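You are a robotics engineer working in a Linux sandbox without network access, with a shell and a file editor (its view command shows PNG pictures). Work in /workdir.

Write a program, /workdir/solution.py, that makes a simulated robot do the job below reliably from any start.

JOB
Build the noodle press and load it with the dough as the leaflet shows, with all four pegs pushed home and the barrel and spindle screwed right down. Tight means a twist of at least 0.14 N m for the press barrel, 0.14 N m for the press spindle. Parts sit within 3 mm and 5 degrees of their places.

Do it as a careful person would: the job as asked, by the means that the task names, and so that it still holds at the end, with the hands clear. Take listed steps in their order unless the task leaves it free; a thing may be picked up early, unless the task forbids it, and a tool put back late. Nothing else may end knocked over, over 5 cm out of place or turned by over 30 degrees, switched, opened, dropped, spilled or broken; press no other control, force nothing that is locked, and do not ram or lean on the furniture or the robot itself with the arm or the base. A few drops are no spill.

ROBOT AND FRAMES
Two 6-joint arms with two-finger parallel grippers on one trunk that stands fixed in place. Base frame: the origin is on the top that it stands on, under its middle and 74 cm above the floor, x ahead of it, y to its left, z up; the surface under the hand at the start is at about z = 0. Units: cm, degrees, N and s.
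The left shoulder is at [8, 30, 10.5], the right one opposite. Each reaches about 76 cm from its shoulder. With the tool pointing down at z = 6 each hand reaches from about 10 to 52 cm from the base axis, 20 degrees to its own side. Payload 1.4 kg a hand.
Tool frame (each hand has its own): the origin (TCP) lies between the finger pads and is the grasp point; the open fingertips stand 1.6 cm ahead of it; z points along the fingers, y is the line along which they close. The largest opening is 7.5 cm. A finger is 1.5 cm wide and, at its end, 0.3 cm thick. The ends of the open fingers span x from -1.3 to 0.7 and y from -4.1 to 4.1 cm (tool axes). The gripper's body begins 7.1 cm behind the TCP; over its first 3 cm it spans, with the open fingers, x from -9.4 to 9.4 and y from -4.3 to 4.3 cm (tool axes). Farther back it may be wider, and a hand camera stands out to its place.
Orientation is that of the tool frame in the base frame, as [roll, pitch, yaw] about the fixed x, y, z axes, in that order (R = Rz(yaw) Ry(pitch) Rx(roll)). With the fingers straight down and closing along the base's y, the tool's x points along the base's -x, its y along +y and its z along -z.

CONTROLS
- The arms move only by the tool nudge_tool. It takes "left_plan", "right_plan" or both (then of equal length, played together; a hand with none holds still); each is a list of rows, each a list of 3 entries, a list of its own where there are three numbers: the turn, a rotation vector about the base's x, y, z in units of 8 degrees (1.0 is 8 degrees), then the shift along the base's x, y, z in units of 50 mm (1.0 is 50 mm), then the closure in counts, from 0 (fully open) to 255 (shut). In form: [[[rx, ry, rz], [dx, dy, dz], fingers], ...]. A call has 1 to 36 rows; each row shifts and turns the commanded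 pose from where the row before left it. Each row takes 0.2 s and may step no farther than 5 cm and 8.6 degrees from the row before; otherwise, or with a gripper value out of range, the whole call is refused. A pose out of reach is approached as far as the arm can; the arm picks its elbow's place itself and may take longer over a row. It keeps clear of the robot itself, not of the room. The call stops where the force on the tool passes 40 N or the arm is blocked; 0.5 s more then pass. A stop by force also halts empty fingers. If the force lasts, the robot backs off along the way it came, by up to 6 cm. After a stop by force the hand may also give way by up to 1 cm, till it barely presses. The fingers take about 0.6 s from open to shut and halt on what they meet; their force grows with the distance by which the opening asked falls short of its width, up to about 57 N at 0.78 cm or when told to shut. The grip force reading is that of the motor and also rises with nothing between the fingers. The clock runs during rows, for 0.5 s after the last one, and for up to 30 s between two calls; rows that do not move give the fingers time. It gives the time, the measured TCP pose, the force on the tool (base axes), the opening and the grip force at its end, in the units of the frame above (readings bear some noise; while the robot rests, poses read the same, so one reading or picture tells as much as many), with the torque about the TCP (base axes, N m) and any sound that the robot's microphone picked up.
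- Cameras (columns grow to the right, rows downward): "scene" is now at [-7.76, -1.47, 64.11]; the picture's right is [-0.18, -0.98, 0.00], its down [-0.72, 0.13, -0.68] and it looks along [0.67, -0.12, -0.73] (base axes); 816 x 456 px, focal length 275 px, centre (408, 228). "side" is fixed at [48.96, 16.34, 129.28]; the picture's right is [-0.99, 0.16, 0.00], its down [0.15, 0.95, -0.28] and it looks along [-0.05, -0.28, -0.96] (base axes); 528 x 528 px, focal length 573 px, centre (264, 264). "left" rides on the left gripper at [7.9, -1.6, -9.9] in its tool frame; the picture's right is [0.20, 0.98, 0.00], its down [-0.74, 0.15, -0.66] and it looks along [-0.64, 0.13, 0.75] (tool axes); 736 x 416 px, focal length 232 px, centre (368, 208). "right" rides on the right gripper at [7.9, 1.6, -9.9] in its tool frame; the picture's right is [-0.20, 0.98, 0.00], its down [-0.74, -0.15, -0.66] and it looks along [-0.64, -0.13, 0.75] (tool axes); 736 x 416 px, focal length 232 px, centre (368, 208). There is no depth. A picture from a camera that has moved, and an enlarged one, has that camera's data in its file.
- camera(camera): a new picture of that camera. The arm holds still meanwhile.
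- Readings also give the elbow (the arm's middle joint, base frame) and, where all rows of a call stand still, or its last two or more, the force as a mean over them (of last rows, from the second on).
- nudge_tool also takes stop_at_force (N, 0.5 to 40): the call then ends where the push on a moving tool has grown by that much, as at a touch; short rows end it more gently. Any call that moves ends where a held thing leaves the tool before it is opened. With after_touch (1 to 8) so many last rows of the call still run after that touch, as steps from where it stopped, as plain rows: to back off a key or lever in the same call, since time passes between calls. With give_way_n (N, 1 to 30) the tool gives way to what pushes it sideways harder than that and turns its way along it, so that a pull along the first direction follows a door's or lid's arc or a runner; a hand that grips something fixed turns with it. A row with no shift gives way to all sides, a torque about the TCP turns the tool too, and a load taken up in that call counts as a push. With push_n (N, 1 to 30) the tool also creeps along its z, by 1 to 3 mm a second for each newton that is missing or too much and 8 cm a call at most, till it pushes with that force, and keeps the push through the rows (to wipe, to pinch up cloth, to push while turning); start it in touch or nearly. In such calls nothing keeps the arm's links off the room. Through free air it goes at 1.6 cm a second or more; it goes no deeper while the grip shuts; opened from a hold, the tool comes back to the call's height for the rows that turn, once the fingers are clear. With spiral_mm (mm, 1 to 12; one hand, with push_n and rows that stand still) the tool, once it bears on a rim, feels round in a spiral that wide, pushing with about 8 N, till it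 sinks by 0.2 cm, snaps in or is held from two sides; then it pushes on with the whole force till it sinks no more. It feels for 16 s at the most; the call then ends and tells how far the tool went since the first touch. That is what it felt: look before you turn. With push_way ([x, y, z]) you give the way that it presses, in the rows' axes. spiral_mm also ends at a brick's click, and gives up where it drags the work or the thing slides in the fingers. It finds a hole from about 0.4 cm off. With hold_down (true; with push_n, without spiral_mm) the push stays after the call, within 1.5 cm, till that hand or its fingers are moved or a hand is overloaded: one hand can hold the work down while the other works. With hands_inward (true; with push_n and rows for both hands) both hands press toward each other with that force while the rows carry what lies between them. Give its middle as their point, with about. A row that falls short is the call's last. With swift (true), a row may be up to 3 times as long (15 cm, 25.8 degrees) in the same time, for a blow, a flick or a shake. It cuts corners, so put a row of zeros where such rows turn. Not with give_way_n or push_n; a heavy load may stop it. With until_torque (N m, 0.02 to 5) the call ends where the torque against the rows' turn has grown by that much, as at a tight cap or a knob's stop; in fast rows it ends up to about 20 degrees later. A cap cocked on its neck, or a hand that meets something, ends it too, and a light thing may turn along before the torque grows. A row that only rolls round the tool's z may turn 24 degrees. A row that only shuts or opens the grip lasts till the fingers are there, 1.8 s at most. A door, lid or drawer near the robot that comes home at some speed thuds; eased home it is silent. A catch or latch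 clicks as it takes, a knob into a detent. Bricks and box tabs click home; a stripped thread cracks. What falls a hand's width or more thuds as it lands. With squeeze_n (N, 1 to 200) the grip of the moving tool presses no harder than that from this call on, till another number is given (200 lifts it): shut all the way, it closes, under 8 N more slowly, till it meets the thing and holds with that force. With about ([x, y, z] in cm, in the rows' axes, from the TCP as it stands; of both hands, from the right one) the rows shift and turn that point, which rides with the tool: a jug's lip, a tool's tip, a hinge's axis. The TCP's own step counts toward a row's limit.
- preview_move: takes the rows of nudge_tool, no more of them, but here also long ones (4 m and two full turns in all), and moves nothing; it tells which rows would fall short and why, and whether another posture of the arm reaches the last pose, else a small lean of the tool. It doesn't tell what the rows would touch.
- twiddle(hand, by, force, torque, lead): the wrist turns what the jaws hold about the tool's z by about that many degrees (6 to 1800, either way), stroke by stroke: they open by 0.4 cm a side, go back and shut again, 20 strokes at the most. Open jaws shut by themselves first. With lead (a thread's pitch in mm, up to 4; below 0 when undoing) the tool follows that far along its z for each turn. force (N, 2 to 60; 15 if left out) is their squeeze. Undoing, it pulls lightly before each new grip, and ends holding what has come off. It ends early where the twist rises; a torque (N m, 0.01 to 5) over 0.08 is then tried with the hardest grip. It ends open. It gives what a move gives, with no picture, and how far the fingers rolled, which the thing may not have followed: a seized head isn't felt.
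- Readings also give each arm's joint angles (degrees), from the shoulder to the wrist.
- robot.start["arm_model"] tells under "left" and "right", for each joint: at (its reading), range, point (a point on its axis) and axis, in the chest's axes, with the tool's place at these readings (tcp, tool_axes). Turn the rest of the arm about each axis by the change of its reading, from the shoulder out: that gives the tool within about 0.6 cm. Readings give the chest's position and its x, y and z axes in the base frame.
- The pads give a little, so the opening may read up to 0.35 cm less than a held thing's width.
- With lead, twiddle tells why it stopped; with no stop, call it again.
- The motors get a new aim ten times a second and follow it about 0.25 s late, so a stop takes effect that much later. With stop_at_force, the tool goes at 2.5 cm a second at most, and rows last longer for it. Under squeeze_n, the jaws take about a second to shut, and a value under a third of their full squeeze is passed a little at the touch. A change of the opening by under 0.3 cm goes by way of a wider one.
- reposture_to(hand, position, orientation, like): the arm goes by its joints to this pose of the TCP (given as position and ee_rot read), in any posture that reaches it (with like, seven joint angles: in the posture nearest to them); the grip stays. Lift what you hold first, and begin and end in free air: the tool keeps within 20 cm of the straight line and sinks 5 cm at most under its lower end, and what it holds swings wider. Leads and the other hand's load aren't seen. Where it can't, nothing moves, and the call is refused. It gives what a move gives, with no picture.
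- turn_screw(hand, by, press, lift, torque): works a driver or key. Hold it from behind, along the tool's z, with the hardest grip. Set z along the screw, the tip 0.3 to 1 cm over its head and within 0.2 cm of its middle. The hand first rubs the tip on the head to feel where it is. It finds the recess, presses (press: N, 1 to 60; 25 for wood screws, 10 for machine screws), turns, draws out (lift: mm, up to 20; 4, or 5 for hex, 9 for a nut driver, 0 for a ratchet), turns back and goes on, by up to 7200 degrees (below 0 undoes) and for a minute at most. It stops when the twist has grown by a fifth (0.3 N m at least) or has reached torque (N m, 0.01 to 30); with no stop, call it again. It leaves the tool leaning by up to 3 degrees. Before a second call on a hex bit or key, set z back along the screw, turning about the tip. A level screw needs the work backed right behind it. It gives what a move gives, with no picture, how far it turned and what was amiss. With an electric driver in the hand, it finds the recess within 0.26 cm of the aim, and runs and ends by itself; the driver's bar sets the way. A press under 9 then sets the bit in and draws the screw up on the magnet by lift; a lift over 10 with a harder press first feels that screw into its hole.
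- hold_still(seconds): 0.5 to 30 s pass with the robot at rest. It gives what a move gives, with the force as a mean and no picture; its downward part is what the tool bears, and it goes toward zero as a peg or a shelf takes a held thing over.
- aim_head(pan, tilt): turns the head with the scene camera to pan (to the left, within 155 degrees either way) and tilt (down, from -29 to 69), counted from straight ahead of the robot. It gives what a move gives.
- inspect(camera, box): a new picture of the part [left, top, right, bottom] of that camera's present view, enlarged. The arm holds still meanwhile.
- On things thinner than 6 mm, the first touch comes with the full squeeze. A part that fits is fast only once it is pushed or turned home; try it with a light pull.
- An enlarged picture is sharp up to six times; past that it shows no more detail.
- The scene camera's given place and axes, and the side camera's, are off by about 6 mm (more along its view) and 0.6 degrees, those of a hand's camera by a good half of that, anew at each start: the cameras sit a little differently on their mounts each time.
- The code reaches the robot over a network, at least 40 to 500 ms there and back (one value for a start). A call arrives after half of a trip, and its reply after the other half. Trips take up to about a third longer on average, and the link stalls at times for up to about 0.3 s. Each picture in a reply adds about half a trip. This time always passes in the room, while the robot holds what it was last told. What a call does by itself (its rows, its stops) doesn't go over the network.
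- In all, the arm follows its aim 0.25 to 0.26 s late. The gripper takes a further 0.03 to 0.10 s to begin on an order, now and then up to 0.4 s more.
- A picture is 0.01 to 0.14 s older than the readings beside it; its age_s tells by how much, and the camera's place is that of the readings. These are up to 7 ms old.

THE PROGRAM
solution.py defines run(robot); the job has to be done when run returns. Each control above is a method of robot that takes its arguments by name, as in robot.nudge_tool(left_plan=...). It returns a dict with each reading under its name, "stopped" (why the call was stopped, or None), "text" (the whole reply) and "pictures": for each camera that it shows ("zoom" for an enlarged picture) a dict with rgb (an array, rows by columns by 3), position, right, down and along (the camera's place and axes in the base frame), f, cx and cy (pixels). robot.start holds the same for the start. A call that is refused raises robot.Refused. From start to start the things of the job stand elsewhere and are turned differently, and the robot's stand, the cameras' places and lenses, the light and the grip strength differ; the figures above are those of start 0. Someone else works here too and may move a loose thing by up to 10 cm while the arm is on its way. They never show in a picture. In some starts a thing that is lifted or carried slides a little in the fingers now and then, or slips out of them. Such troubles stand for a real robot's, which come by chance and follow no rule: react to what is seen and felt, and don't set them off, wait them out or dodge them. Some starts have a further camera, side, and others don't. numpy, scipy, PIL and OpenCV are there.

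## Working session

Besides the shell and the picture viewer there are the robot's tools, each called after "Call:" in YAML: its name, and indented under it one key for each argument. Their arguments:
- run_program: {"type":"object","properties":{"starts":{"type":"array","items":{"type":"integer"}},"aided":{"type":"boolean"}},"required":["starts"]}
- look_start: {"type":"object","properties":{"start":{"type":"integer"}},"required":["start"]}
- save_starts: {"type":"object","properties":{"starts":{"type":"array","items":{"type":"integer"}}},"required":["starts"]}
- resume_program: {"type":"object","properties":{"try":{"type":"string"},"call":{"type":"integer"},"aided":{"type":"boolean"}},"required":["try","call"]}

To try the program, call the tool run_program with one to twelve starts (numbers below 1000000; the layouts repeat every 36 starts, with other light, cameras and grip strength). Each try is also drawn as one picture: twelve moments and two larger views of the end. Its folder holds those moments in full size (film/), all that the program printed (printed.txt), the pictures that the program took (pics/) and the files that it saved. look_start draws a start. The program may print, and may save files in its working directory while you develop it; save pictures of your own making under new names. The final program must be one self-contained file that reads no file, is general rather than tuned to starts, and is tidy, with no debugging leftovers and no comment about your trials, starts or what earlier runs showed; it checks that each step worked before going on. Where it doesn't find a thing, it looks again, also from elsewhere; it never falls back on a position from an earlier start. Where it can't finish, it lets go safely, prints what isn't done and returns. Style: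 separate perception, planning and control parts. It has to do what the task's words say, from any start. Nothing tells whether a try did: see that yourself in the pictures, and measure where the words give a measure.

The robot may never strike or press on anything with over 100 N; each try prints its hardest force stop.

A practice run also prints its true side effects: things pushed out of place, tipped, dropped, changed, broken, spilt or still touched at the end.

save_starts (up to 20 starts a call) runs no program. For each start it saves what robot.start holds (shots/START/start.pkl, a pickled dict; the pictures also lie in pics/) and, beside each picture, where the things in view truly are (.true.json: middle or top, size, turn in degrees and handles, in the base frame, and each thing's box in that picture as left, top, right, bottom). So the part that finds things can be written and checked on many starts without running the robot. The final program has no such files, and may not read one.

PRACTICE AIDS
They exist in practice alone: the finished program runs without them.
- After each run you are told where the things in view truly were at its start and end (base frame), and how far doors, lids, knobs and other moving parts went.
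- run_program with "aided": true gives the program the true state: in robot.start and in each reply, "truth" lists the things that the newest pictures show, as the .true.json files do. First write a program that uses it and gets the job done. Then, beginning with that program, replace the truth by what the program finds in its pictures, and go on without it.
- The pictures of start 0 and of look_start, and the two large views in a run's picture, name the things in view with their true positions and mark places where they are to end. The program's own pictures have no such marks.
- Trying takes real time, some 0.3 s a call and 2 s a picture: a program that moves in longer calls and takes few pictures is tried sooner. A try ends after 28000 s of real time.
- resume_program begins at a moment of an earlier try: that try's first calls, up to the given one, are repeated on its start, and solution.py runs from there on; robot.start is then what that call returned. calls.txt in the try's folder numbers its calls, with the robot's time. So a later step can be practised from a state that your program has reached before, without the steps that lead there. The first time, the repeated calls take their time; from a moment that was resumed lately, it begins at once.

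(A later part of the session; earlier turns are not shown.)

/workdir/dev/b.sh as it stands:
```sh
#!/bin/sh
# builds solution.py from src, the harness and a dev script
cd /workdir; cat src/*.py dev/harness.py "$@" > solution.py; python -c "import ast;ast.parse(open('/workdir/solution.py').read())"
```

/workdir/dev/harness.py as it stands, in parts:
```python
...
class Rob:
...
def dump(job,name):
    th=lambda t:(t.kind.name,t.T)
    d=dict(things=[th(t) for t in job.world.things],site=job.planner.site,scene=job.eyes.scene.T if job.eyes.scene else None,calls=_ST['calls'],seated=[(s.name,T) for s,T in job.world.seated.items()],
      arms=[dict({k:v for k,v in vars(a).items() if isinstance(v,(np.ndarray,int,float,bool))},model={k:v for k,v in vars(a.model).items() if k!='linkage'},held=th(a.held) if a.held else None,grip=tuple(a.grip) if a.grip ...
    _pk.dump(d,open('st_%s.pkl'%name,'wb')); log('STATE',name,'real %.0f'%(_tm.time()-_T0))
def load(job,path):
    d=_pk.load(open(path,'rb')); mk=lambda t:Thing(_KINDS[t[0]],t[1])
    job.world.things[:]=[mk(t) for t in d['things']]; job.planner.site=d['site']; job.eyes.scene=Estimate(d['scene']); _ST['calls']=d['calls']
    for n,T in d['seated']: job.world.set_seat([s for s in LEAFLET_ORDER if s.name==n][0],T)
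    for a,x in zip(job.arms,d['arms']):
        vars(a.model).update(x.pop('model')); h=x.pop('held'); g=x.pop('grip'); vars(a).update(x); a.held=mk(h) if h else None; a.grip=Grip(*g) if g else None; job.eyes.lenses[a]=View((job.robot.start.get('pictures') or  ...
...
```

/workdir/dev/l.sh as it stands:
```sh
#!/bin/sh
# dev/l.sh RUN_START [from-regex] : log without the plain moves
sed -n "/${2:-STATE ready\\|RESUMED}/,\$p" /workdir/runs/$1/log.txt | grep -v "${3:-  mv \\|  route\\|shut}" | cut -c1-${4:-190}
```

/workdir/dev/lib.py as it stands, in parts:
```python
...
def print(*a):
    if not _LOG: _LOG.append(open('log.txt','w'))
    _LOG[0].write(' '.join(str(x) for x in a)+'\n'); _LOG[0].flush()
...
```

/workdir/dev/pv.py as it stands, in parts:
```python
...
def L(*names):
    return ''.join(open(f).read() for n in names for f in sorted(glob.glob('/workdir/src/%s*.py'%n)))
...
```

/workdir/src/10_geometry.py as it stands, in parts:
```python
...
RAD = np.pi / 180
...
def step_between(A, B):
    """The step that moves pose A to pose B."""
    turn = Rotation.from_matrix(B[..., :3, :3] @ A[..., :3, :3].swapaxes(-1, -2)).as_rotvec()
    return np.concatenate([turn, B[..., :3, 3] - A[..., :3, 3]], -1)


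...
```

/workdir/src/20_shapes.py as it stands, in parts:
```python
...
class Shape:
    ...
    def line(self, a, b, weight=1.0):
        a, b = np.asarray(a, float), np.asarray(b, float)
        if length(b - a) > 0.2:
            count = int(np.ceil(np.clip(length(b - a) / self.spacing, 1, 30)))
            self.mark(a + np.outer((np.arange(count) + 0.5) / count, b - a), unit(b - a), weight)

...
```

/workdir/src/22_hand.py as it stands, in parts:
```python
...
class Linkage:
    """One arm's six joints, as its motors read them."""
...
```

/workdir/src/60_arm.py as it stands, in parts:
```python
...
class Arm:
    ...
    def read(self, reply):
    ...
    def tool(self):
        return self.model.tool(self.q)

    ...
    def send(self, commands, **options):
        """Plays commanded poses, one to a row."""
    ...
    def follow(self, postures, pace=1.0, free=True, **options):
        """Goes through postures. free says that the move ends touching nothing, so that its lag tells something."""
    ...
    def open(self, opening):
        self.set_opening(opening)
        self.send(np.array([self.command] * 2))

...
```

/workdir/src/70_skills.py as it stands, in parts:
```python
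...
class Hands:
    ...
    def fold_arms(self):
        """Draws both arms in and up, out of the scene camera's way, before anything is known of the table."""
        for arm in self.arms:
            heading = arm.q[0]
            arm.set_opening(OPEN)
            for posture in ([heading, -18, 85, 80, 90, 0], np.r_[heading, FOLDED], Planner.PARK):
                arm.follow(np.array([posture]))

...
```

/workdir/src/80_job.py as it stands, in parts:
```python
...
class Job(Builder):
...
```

```bash
cd /workdir; cat > dev/k.py <<'EOF'
import sys,cv2,numpy as np
run=sys.argv[1]; sc=1.0; ims=[]
for n in sys.argv[2:]:
    if n[0]=='x': sc=float(n[1:]); continue
    im=cv2.imread('/workdir/runs/%s/%s'%(run,('k%04d.jpg'%int(n)) if n.isdigit() else n)); ims.append(im)
w=max(i.shape[1] for i in ims); ims=[np.pad(i,((0,0),(0,w-i.shape[1]),(0,0))) for i in ims]
cv2.imwrite('/workdir/pics/a.jpg',cv2.resize(np.concatenate(ims),None,fx=sc,fy=sc,interpolation=cv2.INTER_AREA),[1,90])
EOF
python dev/k.py 014_start4 90 100; dev/l.sh 014_start4 '^#78' route 200 | sed -n 4,32p
```

```text
#79 t166    mv l free (45.28 48.42 14.07 y178.7 t104.8) miss [-0.13 -0.09 -0.10 | 0.1 -0.1 0.0] F [-0.3, -0.4, 0.9] M [0.0, 0.01, 0.0] op 3.46 
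#80 t166   LOOK k0080 left True q mera=0.81 sure=0.82 tool [0.11 -0.13 -0.02 | -0.1 0.0 0.0] post[-0.21 0.21 -0.00 | 0.1 0.0 0.2]  cpu 0.1
#81 t169    mv l free (47.47 48.50 13.47 y179.5 t104.7) miss [0.15 0.04 -0.01 | -0.0 -0.1 -0.2] F [-1.0, -0.4, 0.1] M [0.01, -0.01, -0.01] op 3.46 
#82 t170    mv l free (47.49 48.47 13.49 y179.3 t104.6) miss [0.16 0.02 0.01 | 0.0 -0.2 -0.2] F [-0.4, 0.1, -0.3] M [-0.04, 0.04, -0.02] op 3.46 
#83 t171    mv l free (47.50 48.51 13.48 y179.5 t104.7) miss [0.18 0.05 -0.00 | 0.0 -0.1 0.1] F [-0.4, 0.1, 0.5] M [0.0, -0.04, 0.0] op 3.46 
#84 t173    mv l free (49.04 48.45 12.96 y179.6 t105.0) miss [-0.28 0.02 0.00 | -0.0 0.2 0.0] F [-0.9, -0.6, 0.6] M [0.0, 0.03, -0.02] op 3.46 
#85 t174    mv l free (49.34 48.39 12.97 y179.5 t105.0) miss [0.01 -0.04 0.01 | 0.0 0.2 0.0] F [-0.9, -0.1, -0.2] M [0.0, -0.01, -0.03] op 3.46 
#86 t176    shut left (200.0,) 1.55 50.40
#87 t178    mv l free (49.50 48.40 16.40 y179.4 t104.8) miss [0.01 -0.04 -0.01 | 0.0 -0.0 0.0] F [-0.2, -0.3, -1.6] M [-0.04, 0.01, 0.01] op 1.55 
#88 t189    mv l free (38.76 -3.09 16.30 y-173.2 t105.0) miss [0.03 -0.05 -0.19 | -0.5 0.0 -0.3] F [0.3, -0.2, -0.5] M [0.01, -0.01, -0.03] op 1.55 
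#90 t189   LOOK k0090 left True q held=0.84 mera=0.80 sure=0.88 tool [-0.05 -0.17 -0.04 | -0.4 -0.2 -0.2] base[-0.06 -0.01 -0.00 | -0.0 0.0 0.2] held [-0.15 -0.03 0.33 | -0.3 -0.6 -0.3] cpu 0.1
#91 t192    mv l free (38.42 -3.27 16.33 y-176.4 t105.6) miss [-0.08 -0.15 -0.10 | 0.2 0.1 -0.2] F [1.3, 0.2, -0.7] M [0.01, 0.01, 0.01] op 1.55 
#92 t193    mv l free (38.48 -3.19 16.32 y-176.4 t105.6) miss [-0.02 -0.07 -0.11 | 0.3 0.1 -0.0] F [-0.4, 0.1, -0.6] M [0.02, 0.01, 0.0] op 1.55 
#93 t194    mv l free (38.48 -3.19 16.34 y-176.5 t105.6) miss [-0.02 -0.07 -0.09 | 0.3 0.1 -0.1] F [-0.1, -0.4, -1.1] M [-0.03, -0.01, -0.01] op 1.55 
#95 t194   LOOK k0095 left True q held=0.81 mera=0.80 sure=0.88 tool [-0.02 -0.08 0.01 | -0.0 -0.1 -0.1] base[0.06 -0.13 -0.00 | -0.0 0.0 -0.0] held [-0.04 0.01 0.06 | -0.0 -0.5 0.1] cpu 0.1
#96 t197    mv l free (38.80 -2.93 16.44 y-173.3 t106.0) miss [0.19 0.31 0.03 | -0.2 -0.1 0.8] F [0.0, 0.7, -1.1] M [0.02, 0.01, 0.01] op 1.55 
#97 t198    mv l free (38.75 -3.08 16.52 y-173.5 t106.1) miss [0.14 0.16 0.11 | -0.3 -0.0 0.4] F [-0.7, -0.1, -0.9] M [0.02, -0.03, 0.03] op 1.55 
#98 t199    mv l free (38.67 -3.11 16.56 y-174.8 t106.1) miss [0.06 0.13 0.15 | 0.0 0.1 0.3] F [-0.8, 1.4, -1.0] M [-0.01, -0.03, 0.0] op 1.55 
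#100 t199   LOOK k0100 left False q held=0.81 mera=0.80 sure=0.00 tool [-0.01 -0.03 0.00 | -0.1 -0.0 -0.1] base[0.00 0.00 0.00 | 0.0 0.0 0.0] held [-0.05 0.02 0.06 | 0.0 -0.6 0.2] cpu 0.2
#100 t199 MISHAP Mishap the first post and its place are not both in sight line_up < insert < fit_part < insist
#101 t203    mv l free (38.63 -3.13 21.03 y-174.1 t106.2) miss [-0.04 -0.01 -0.04 | -0.3 0.0 -0.3] F [0.3, -0.1, -1.6] M [0.01, -0.01, 0.02] op 1.55 
#102 t206    mv l free (41.14 -20.81 16.67 y151.0 t106.4) miss [0.10 0.11 0.19 | -0.4 -0.2 0.4] F [0.2, 0.9, -0.9] M [-0.02, -0.02, -0.01] op 1.55 
#103 t206   LOOK k0103 left False q held=0.83 mera=0.43 tool [-0.18 -0.07 -0.03 | -0.0 0.2 -0.0]  held [-0.01 0.00 0.05 | 0.2 0.2 -0.0] cpu 0.1
#103 t206 MISHAP Mishap the post is not seen in the hand put_down < take_stock < insist
#104 t209    mv l free (41.10 -20.69 21.03 y151.2 t106.5) miss [0.12 0.18 -0.12 | 0.0 -0.0 -0.0] F [0.6, 0.5, -1.4] M [0.0, 0.0, -0.02] op 1.55 
#105 t211    mv l free (40.79 -21.18 16.34 y149.5 t106.8) miss [-0.19 -0.20 -0.13 | 0.2 0.3 -0.3] F [0.6, -0.2, -1.2] M [0.01, 0.01, -0.03] op 1.55 
#106 t211   LOOK k0106 left False q held=0.82 mera=0.44 tool [0.07 -0.00 0.01 | 0.1 -0.0 0.0]  held [-0.00 0.01 -0.01 | -0.0 -0.1 0.1] cpu 0.1
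#106 t211 MISHAP Mishap the post is not seen in the hand put_down < take_stock < insist
#107 t214    mv l free (38.10 -19.57 20.21 y148.8 t106.7) miss [-0.06 0.02 -0.36 | 0.1 -0.2 0.1] F [0.1, 0.3, -0.7] M [-0.02, -0.02, -0.02] op 1.55 
```

View /workdir/pics/a.jpg

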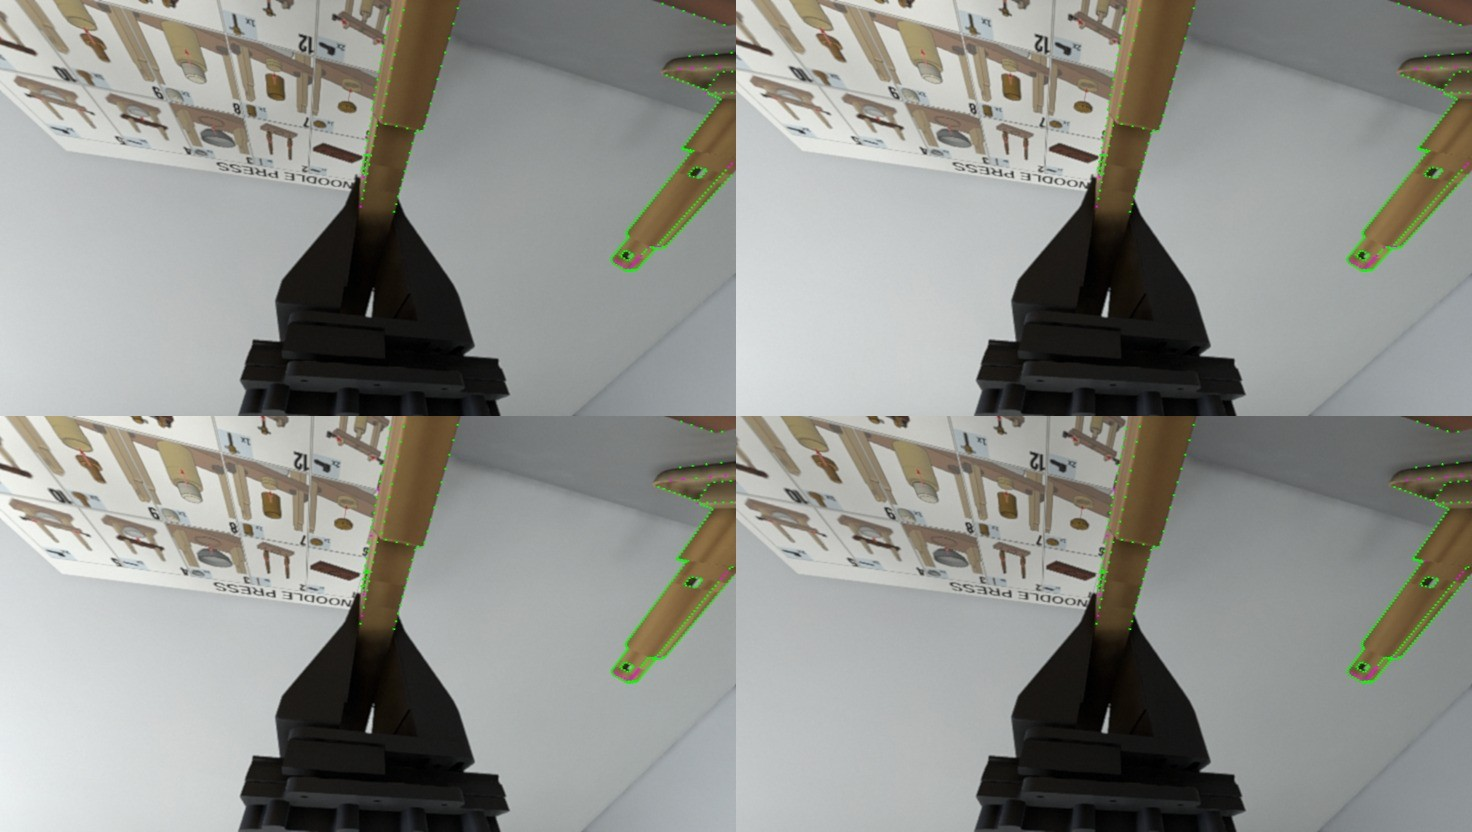

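```bash
cd /workdir; cat > dev/r3.py <<'EOF'
def run(robot):
    job=Job(Rob(robot)); rng=np.random.default_rng(1); D=[]
    job.fold_arms()
    arm=job.arms[0]
    for q0 in ([20,10,85,40,80,10],[35,5,65,0,110,-20]):
        q0=np.array(q0,float); q0[1]-=12
        arm.follow(np.array([q0])); c=q0.copy()
        def go(cs,tag):
            arm.send(arm.linkage.tool(np.array(cs))); D.append((tag,np.array(cs),arm.q.copy()))
        for k in range(26):
            n=q0+rng.normal(size=6)*[.5,.5,.5,.7,.7,.7]*(2 if k%3==0 else 1)
            go(np.linspace(c,n,4)[[1,2,3,3]],'step'); c=n
            if k%6==0: go([c]*8,'wait')
        for k in range(12):
            n=q0+rng.normal(size=6)
            am=[(1,-.8,.6,-.45,.3,-.15,0),(1,1,-.75,-.75,.5,.5,-.3,-.3,.15,.15,0)][k%2]
            go([(c+n)/2]+[n+a*np.array([.7,.7,.7,.9,.9,.9]) for a in am],'dither%d'%(k%2)); c=n
    _pk.dump(D,open('D.pkl','wb'))
EOF
dev/b.sh dev/r3.py
```

```text
(no output)
```

Call:
run_program:
  starts: [3,14]

```text
start 3: the program ran to its end; ended at 201 s after 94 calls; force stops 0; side effects: none; picture: runs/015_start3/film.png
truly, at the start (base frame, cm): press base middle [41.2, 19.3, 1.6], turned -141.0 degrees; press post middle [46.7, 54.5, 13.3], turned -88.0 degrees; press post middle [47.1, 45.6, 13.3], turned -88.0 degrees; steel bowl middle [46.7, -12.0, 2.7], turned -90.0 degrees; press bed middle [31.7, 47.5, 1.8], turned 150.0 degrees; noodle die middle [48.4, -0.9, 0.8], turned -37.0 degrees; rice dough middle [32.8, -37.4, 1.4], turned -135.0 degrees; press plunger middle [28.7, -1.4, 2.4], turned 99.0 degrees; press beam middle [22.5, 15.4, 1.0], turned -90.0 degrees; press peg middle [28.7, -17.8, 1.4], turned -90.0 degrees; press peg middle [31.2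, -26.9, 1.4], turned 146.0 degrees; press peg middle [12.6, -12.9, 0.9], turned 81.0 degrees; press peg middle [22.7, -35.1, 0.9], turned 39.0 degrees; press barrel middle [35.1, -15.3, 3.6], turned 37.0 degrees; press spindle middle [44.9, -26.7, 4.4], turned -26.0 degrees; fittings tray middle [37.2, -17.5, 1.6], turned -90.0 degrees
truly, at the end (base frame, cm): press base middle [41.2, 19.3, 1.6], turned -141.0 degrees; press post middle [46.7, 54.5, 13.3], turned -88.0 degrees; press post middle [47.1, 45.6, 13.3], turned -88.0 degrees; steel bowl middle [46.7, -12.0, 2.7], turned -90.0 degrees; press bed middle [31.7, 47.5, 1.8], turned 150.0 degrees; noodle die middle [48.4, -0.9, 0.8], turned -37.0 degrees; rice dough middle [32.8, -37.4, 1.4], turned -135.0 degrees; press plunger middle [28.7, -1.4, 2.4], turned 99.0 degrees; press beam middle [22.5, 15.4, 1.0], turned -90.0 degrees; press peg middle [28.7, -17.8, 1.4], turned -90.0 degrees; press peg middle [31.2, -26.9, 1.4], turned 146.0 degrees; press peg middle [12.6, -12.9, 0.9], turned 81.0 degrees; press peg middle [22.7, -35.1, 0.9], turned 39.0 degrees; press barrel middle [35.1, -15.3, 3.6], turned 37.0 degrees; press spindle middle [44.9, -26.7, 4.4], turned -26.0 degrees; red napkin middle [23.2, -65.8, 1.7], its own corners [[16.4, -57.9, 0.1], [16.1, -73.2, 0.1], [29.9, -70.7, 0.1], [28.1, -56.9, 0.3]], 28% lying open

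start 14: the program ran to its end; ended at 200 s after 94 calls; force stops 0; side effects: none; picture: runs/015_start14/film.png
truly, at the start (base frame, cm): press base middle [35.6, -9.9, 1.6], turned 52.0 degrees; press post middle [47.9, 30.5, 13.3], turned -94.0 degrees; press post middle [47.3, 21.5, 13.3], turned -94.0 degrees; steel bowl middle [47.7, -30.3, 2.7], turned 8.0 degrees; press bed middle [38.1, 26.6, 1.8], turned -94.0 degrees; noodle die middle [13.1, -14.1, 0.8], turned 94.0 degrees; rice dough middle [41.1, -59.5, 1.4], turned 92.0 degrees; press plunger middle [18.5, -2.9, 2.4], turned 63.0 degrees; press beam middle [19.7, 10.8, 1.0], turned 164.0 degrees; press peg middle [28.7, -37.8, 1.4], turned -90.0 degrees; press peg middle [31.2, -46.4, 1.4], turned -156.0 degrees; press peg middle [11.5, -37.4, 0.9], turned 2.0 degrees; press peg middle [35.2, -59.9, 0.9], turned 123.0 degrees; press barrel middle [35.7, -37.5, 3.6], turned -90.0 degrees; press spindle middle [46.9, -51.5, 3.9], turned -24.0 degrees; frame tray middle [36.6, 26.7, 1.4], turned -94.0 degrees
truly, at the end (base frame, cm): press base middle [35.6, -9.9, 1.6], turned 52.0 degrees; press post middle [47.9, 30.5, 13.3], turned -94.0 degrees; press post middle [47.3, 21.5, 13.3], turned -94.0 degrees; steel bowl middle [47.7, -30.3, 2.7], turned 8.0 degrees; press bed middle [38.1, 26.6, 1.8], turned -94.0 degrees; noodle die middle [13.1, -14.1, 0.8], turned 94.0 degrees; rice dough middle [41.1, -59.5, 1.4], turned 92.0 degrees; press plunger middle [18.5, -2.9, 2.4], turned 63.0 degrees; press beam middle [19.7, 10.8, 1.0], turned 164.0 degrees; press peg middle [28.7, -37.8, 1.4], turned -90.0 degrees; press peg middle [31.2, -46.4, 1.4], turned -156.0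 degrees; press peg middle [11.5, -37.4, 0.9], turned 2.0 degrees; press peg middle [35.2, -59.9, 0.9], turned 123.0 degrees; press barrel middle [35.7, -37.5, 3.6], turned -90.0 degrees; press spindle middle [46.9, -51.5, 3.9], turned -24.0 degrees; fittings tray middle [37.2, -37.5, 1.6], turned -90.0 degrees
```

```bash
cd /workdir; cat > dev/t7.py <<'EOF'
import pickle,numpy as np,sys
import matplotlib; matplotlib.use('Agg')
EOF
python -c "import matplotlib" 2>&1 | tail -1; cat > dev/t7.py <<'EOF'
import pickle,numpy as np,sys,cv2
np.set_printoptions(precision=2,suppress=True,linewidth=200)
im=np.full((800,1500,3),255,np.uint8)
for r,run in enumerate(('015_start3','015_start14')):
    D=pickle.load(open('/workdir/runs/%s/D.pkl'%run,'rb')); h=len(D)//2
    for p,part in enumerate((D[:h],D[h:])):
        for t in ('dither0','dither1'):
            e=np.array([d[2]-d[1][-1] for d in part if d[0]==t]); print(run,p,t,'mean',e.mean(0),'sd',e.std(0))
        print(' wait',np.abs([b[2]-a[2] for a,b in zip(part,part[1:]) if b[0]=='wait']).max(0))
        for a,b in zip(part,part[1:]):
            if b[0]=='step':
                x=b[1][-1]-a[2]; y=b[1][-1]-b[2]
                for j in range(6): cv2.circle(im,(int(125+250*j+x[j]*45),int(100+200*(2*r+p)-y[j]*100)),2,(200,0,0),-1)
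        for j in range(6):
            cx,cy=125+250*j,100+200*(2*r+p); cv2.line(im,(cx-115,cy),(cx+115,cy),(150,150,150)); cv2.line(im,(cx,cy-90),(cx,cy+90),(150,150,150))
            for v in (-50,50): cv2.line(im,(cx-115,cy+v),(cx+115,cy+v),(225,225,225))
cv2.imwrite('/workdir/pics/a.png',im)
EOF
python dev/t7.py
```

```text
ModuleNotFoundError: No module named 'matplotlib'
015_start3 0 dither0 mean [ 0.13 -0.14  0.33 -0.17  0.15  0.06] sd [0.03 0.11 0.16 0.17 0.12 0.04]
015_start3 0 dither1 mean [ 0.04 -0.21  0.37 -0.13  0.06  0.06] sd [0.05 0.11 0.11 0.04 0.13 0.08]
 wait [0.02 0.03 0.03 0.02 0.1  0.06]
015_start3 1 dither0 mean [ 0.2  -0.26  0.62 -0.44  0.25 -0.23] sd [0.09 0.07 0.13 0.12 0.06 0.05]
015_start3 1 dither1 mean [ 0.21 -0.26  0.42 -0.14  0.18 -0.07] sd [0.07 0.09 0.19 0.14 0.09 0.12]
 wait [0.04 0.03 0.06 0.04 0.13 0.06]
015_start14 0 dither0 mean [ 0.05 -0.03  0.09  0.03  0.04 -0.05] sd [0.09 0.16 0.27 0.19 0.15 0.15]
015_start14 0 dither1 mean [-0.01 -0.05  0.18 -0.05  0.01  0.07] sd [0.11 0.19 0.27 0.21 0.2  0.17]
 wait [0.07 0.03 0.06 0.04 0.16 0.07]
015_start14 1 dither0 mean [ 0.19 -0.29  0.49 -0.25  0.26 -0.19] sd [0.16 0.2  0.28 0.24 0.25 0.17]
015_start14 1 dither1 mean [ 0.33 -0.25  0.44 -0.07  0.3  -0.15] sd [0.18 0.28 0.61 0.33 0.22 0.1 ]
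 wait [0.05 0.04 0.13 0.18 0.13 0.08]
```

View /workdir/pics/a.png

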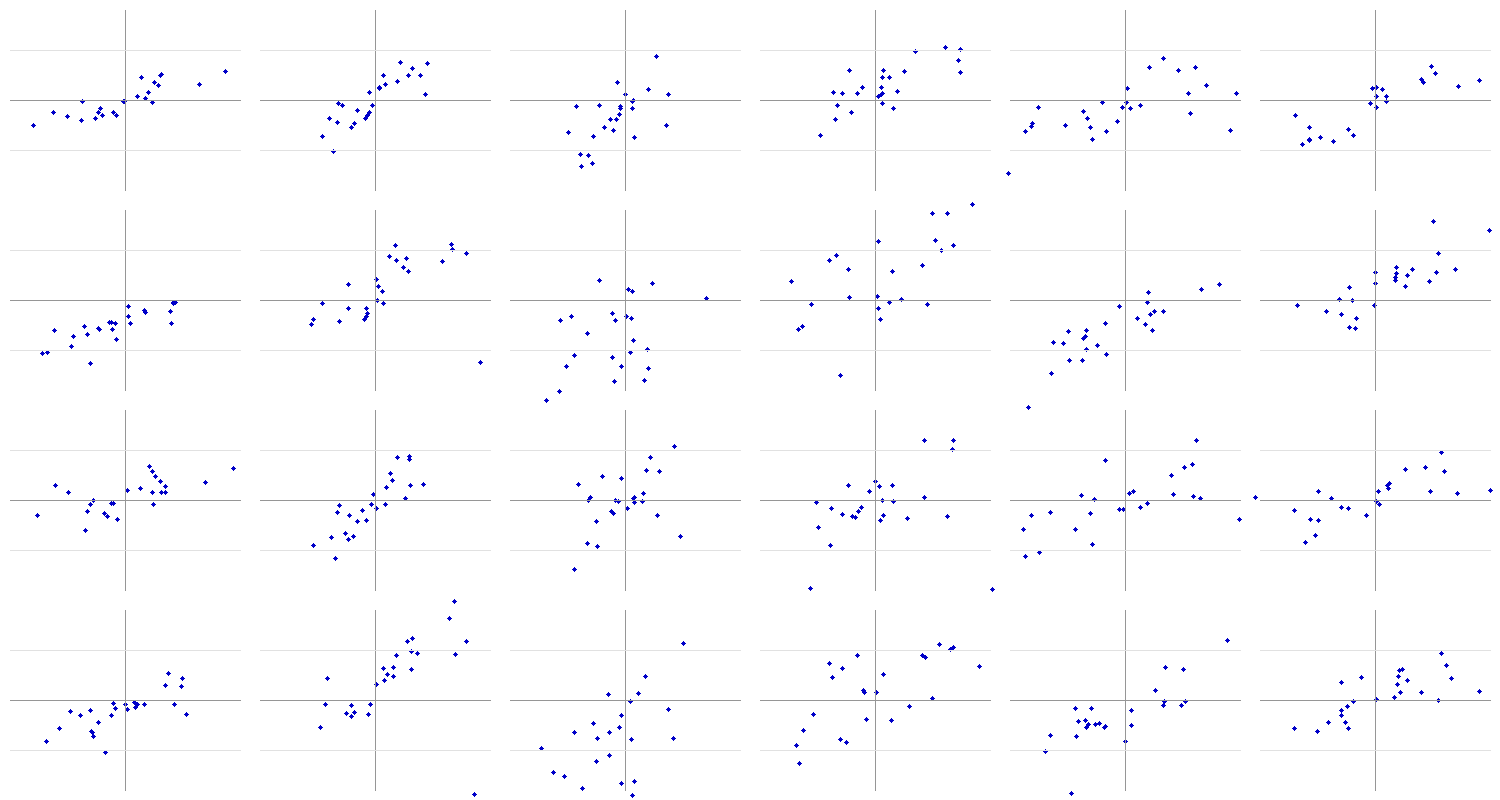

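```bash
cd /workdir; cat > dev/t7.py <<'EOF'
exec(open('/workdir/dev/pv.py').read()); exec(L('10','20','22'))
np.set_printoptions(precision=2,suppress=True,linewidth=200)
from scipy.optimize import least_squares
lk=Linkage('left'); U=np.r_[[1/RAD]*3,1,1,1]
for r,run in enumerate(('015_start3','015_start14')):
    D=pickle.load(open('/workdir/runs/%s/D.pkl'%run,'rb')); h=len(D)//2
    for p,part in enumerate((D[:h],D[h:])):
        for t in ('dither0','dither1'):
            e=np.array([step_between(lk.tool(d[1][-1]),lk.tool(d[2]))*U for d in part if d[0]==t]); print(run,p,t,'mean',e.mean(0),'sd',e.std(0))
        pr=[(a,b) for a,b in zip(part,part[1:]) if b[0]=='step']
        def pred(x): return np.array([np.clip(a[2],b[1][-1]+x[6:]-abs(x[:6]),b[1][-1]+x[6:]+abs(x[:6])) for a,b in pr])
        Q=np.array([b[2] for a,b in pr])
        s=least_squares(lambda x:(pred(x)-Q).ravel(),np.r_[[.25]*6,[0]*6]); R=step_between(lk.tool(pred(s.x)),lk.tool(Q))*U
        print('  fric',abs(s.x[:6]),'off',s.x[6:],'res q',(pred(s.x)-Q).std(0),'cart',R.std(0))
        if r==1 and p==1: print(np.c_[R,step_between(lk.tool(np.array([a[1][-1] for a,b in pr])),lk.tool(np.array([b[1][-1] for a,b in pr])))*U])
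EOF
python dev/t7.py
```

```text
015_start3 0 dither0 mean [ 0.04  0.02  0.03 -0.06 -0.04 -0.09] sd [0.07 0.1  0.11 0.05 0.03 0.04]
015_start3 0 dither1 mean [-0.    0.04  0.04 -0.08  0.01 -0.08] sd [0.08 0.08 0.09 0.04 0.03 0.04]
  fric [0.14 0.24 0.19 0.15 0.19 0.25] off [ 0.01 -0.02  0.2  -0.14  0.03  0.09] res q [0.08 0.11 0.2  0.17 0.14 0.09] cart [0.09 0.16 0.11 0.04 0.05 0.09]
015_start3 1 dither0 mean [ 0.04 -0.03  0.13 -0.05 -0.03 -0.11] sd [0.08 0.07 0.08 0.03 0.06 0.04]
015_start3 1 dither1 mean [-0.    0.06 -0.02 -0.1  -0.04 -0.08] sd [0.15 0.08 0.07 0.05 0.05 0.06]
  fric [0.15 0.27 0.07 0.3  0.22 0.22] off [ 0.26 -0.15  0.4  -0.29  0.3  -0.12] res q [0.1  0.11 0.34 0.36 0.18 0.17] cart [0.19 0.23 0.14 0.09 0.08 0.13]
015_start14 0 dither0 mean [ 0.09  0.06 -0.04 -0.04 -0.01 -0.06] sd [0.1  0.14 0.13 0.07 0.04 0.1 ]
015_start14 0 dither1 mean [-0.03  0.11  0.05 -0.02  0.01 -0.08] sd [0.1  0.1  0.14 0.08 0.06 0.12]
  fric [0.12 0.27 0.12 0.2  0.17 0.18] off [-0.04  0.03  0.03  0.01  0.02 -0.02] res q [0.11 0.15 0.25 0.27 0.22 0.13] cart [0.16 0.2  0.15 0.06 0.06 0.13]
015_start14 1 dither0 mean [ 0.01  0.01  0.12 -0.1   0.01 -0.07] sd [0.12 0.13 0.14 0.1  0.11 0.09]
015_start14 1 dither1 mean [ 0.07  0.17 -0.   -0.1  -0.09 -0.14] sd [0.1  0.12 0.17 0.06 0.09 0.13]
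  fric [0.14 0.34 0.27 0.22 0.19 0.15] off [ 0.11 -0.25  0.53 -0.14  0.11 -0.04] res q [0.13 0.15 0.38 0.34 0.23 0.15] cart [0.17 0.16 0.16 0.08 0.08 0.11]
[[-0.11  0.02  0.27 -0.03  0.03 -0.01 -1.88  0.21 -2.31 -0.12 -1.13  0.16]
 [ 0.13  0.27  0.18  0.14  0.01 -0.12 -1.7  -0.27  1.46  0.09  0.6   0.08]
 [ 0.14  0.25  0.06  0.02 -0.07 -0.07  1.51  1.04 -0.06  0.87  0.09 -0.6 ]
 [-0.13 -0.01 -0.02 -0.08  0.11  0.12 -0.67 -0.91 -1.84 -1.04 -0.67  0.45]
 [ 0.12  0.05 -0.19 -0.14 -0.02  0.11  1.07 -0.14 -0.24 -0.07 -0.17  0.13]
 [ 0.05 -0.26 -0.27 -0.04  0.02 -0.01 -1.38 -0.38  2.56 -0.62  1.42  0.48]
 [-0.44 -0.23  0.32 -0.17  0.12  0.04  1.55  1.66 -1.51  0.93 -0.99 -0.81]
 [-0.02  0.19  0.09  0.08 -0.04  0.   -1.54 -0.93  0.09 -0.35 -0.01  0.46]
 [ 0.04 -0.11 -0.05  0.03 -0.08  0.02  1.05  0.34  0.76  0.58  0.11 -0.34]
 [ 0.27 -0.03  0.03 -0.   -0.04 -0.04 -1.22  0.16 -0.48 -0.18  0.27  0.02]
 [ 0.27  0.    0.17 -0.03  0.02 -0.05  0.19  0.27  0.59  0.05 -0.21 -0.17]
 [-0.1  -0.05 -0.08 -0.13  0.01  0.07 -0.41 -1.86 -0.13 -0.32  0.42  0.85]
 [-0.31 -0.36 -0.04 -0.04  0.14  0.23  0.39  2.13 -2.36  0.16 -1.41 -1.13]
 [-0.22 -0.19  0.07 -0.07  0.15  0.21  0.34 -1.65  0.9  -0.28  0.86  0.82]
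 [ 0.02  0.01 -0.12  0.03 -0.07 -0.17  1.17  0.72  1.36  1.66 -0.09 -0.87]
 [-0.16 -0.09  0.12  0.    0.14  0.07 -2.27 -0.78 -1.39 -1.89  0.23  1.1 ]
 [ 0.02  0.02 -0.17  0.19 -0.13 -0.2   0.46  0.48  0.35  0.44 -0.54 -0.55]
 [-0.12  0.03 -0.14  0.01 -0.1  -0.05  0.37 -0.15 -2.02  0.27 -0.84  0.34]
 [-0.18 -0.2  -0.15 -0.09  0.09  0.29  0.82  0.71  3.18 -0.04  1.58 -0.57]
 [ 0.06  0.16  0.07 -0.07  0.04  0.07 -1.54 -0.54 -0.35  0.21 -0.35  0.19]
 [ 0.02 -0.06  0.36  0.05  0.04 -0.02  0.59 -0.3  -0.48 -0.6  -0.35  0.03]
 [-0.06 -0.2  -0.04 -0.04  0.02  0.11 -0.31  0.92 -0.88  0.44 -0.25 -0.21]
 [-0.21  0.07  0.15  0.09  0.06 -0.04  1.11  0.14  2.21 -0.44  0.93 -0.  ]
 [ 0.05  0.16 -0.01  0.05  0.01 -0.01 -2.92 -1.35 -1.06  0.77 -0.28  0.7 ]
 [ 0.09 -0.14 -0.22 -0.05 -0.07  0.08  2.7   2.21 -0.45 -0.03 -0.31 -1.25]]
```

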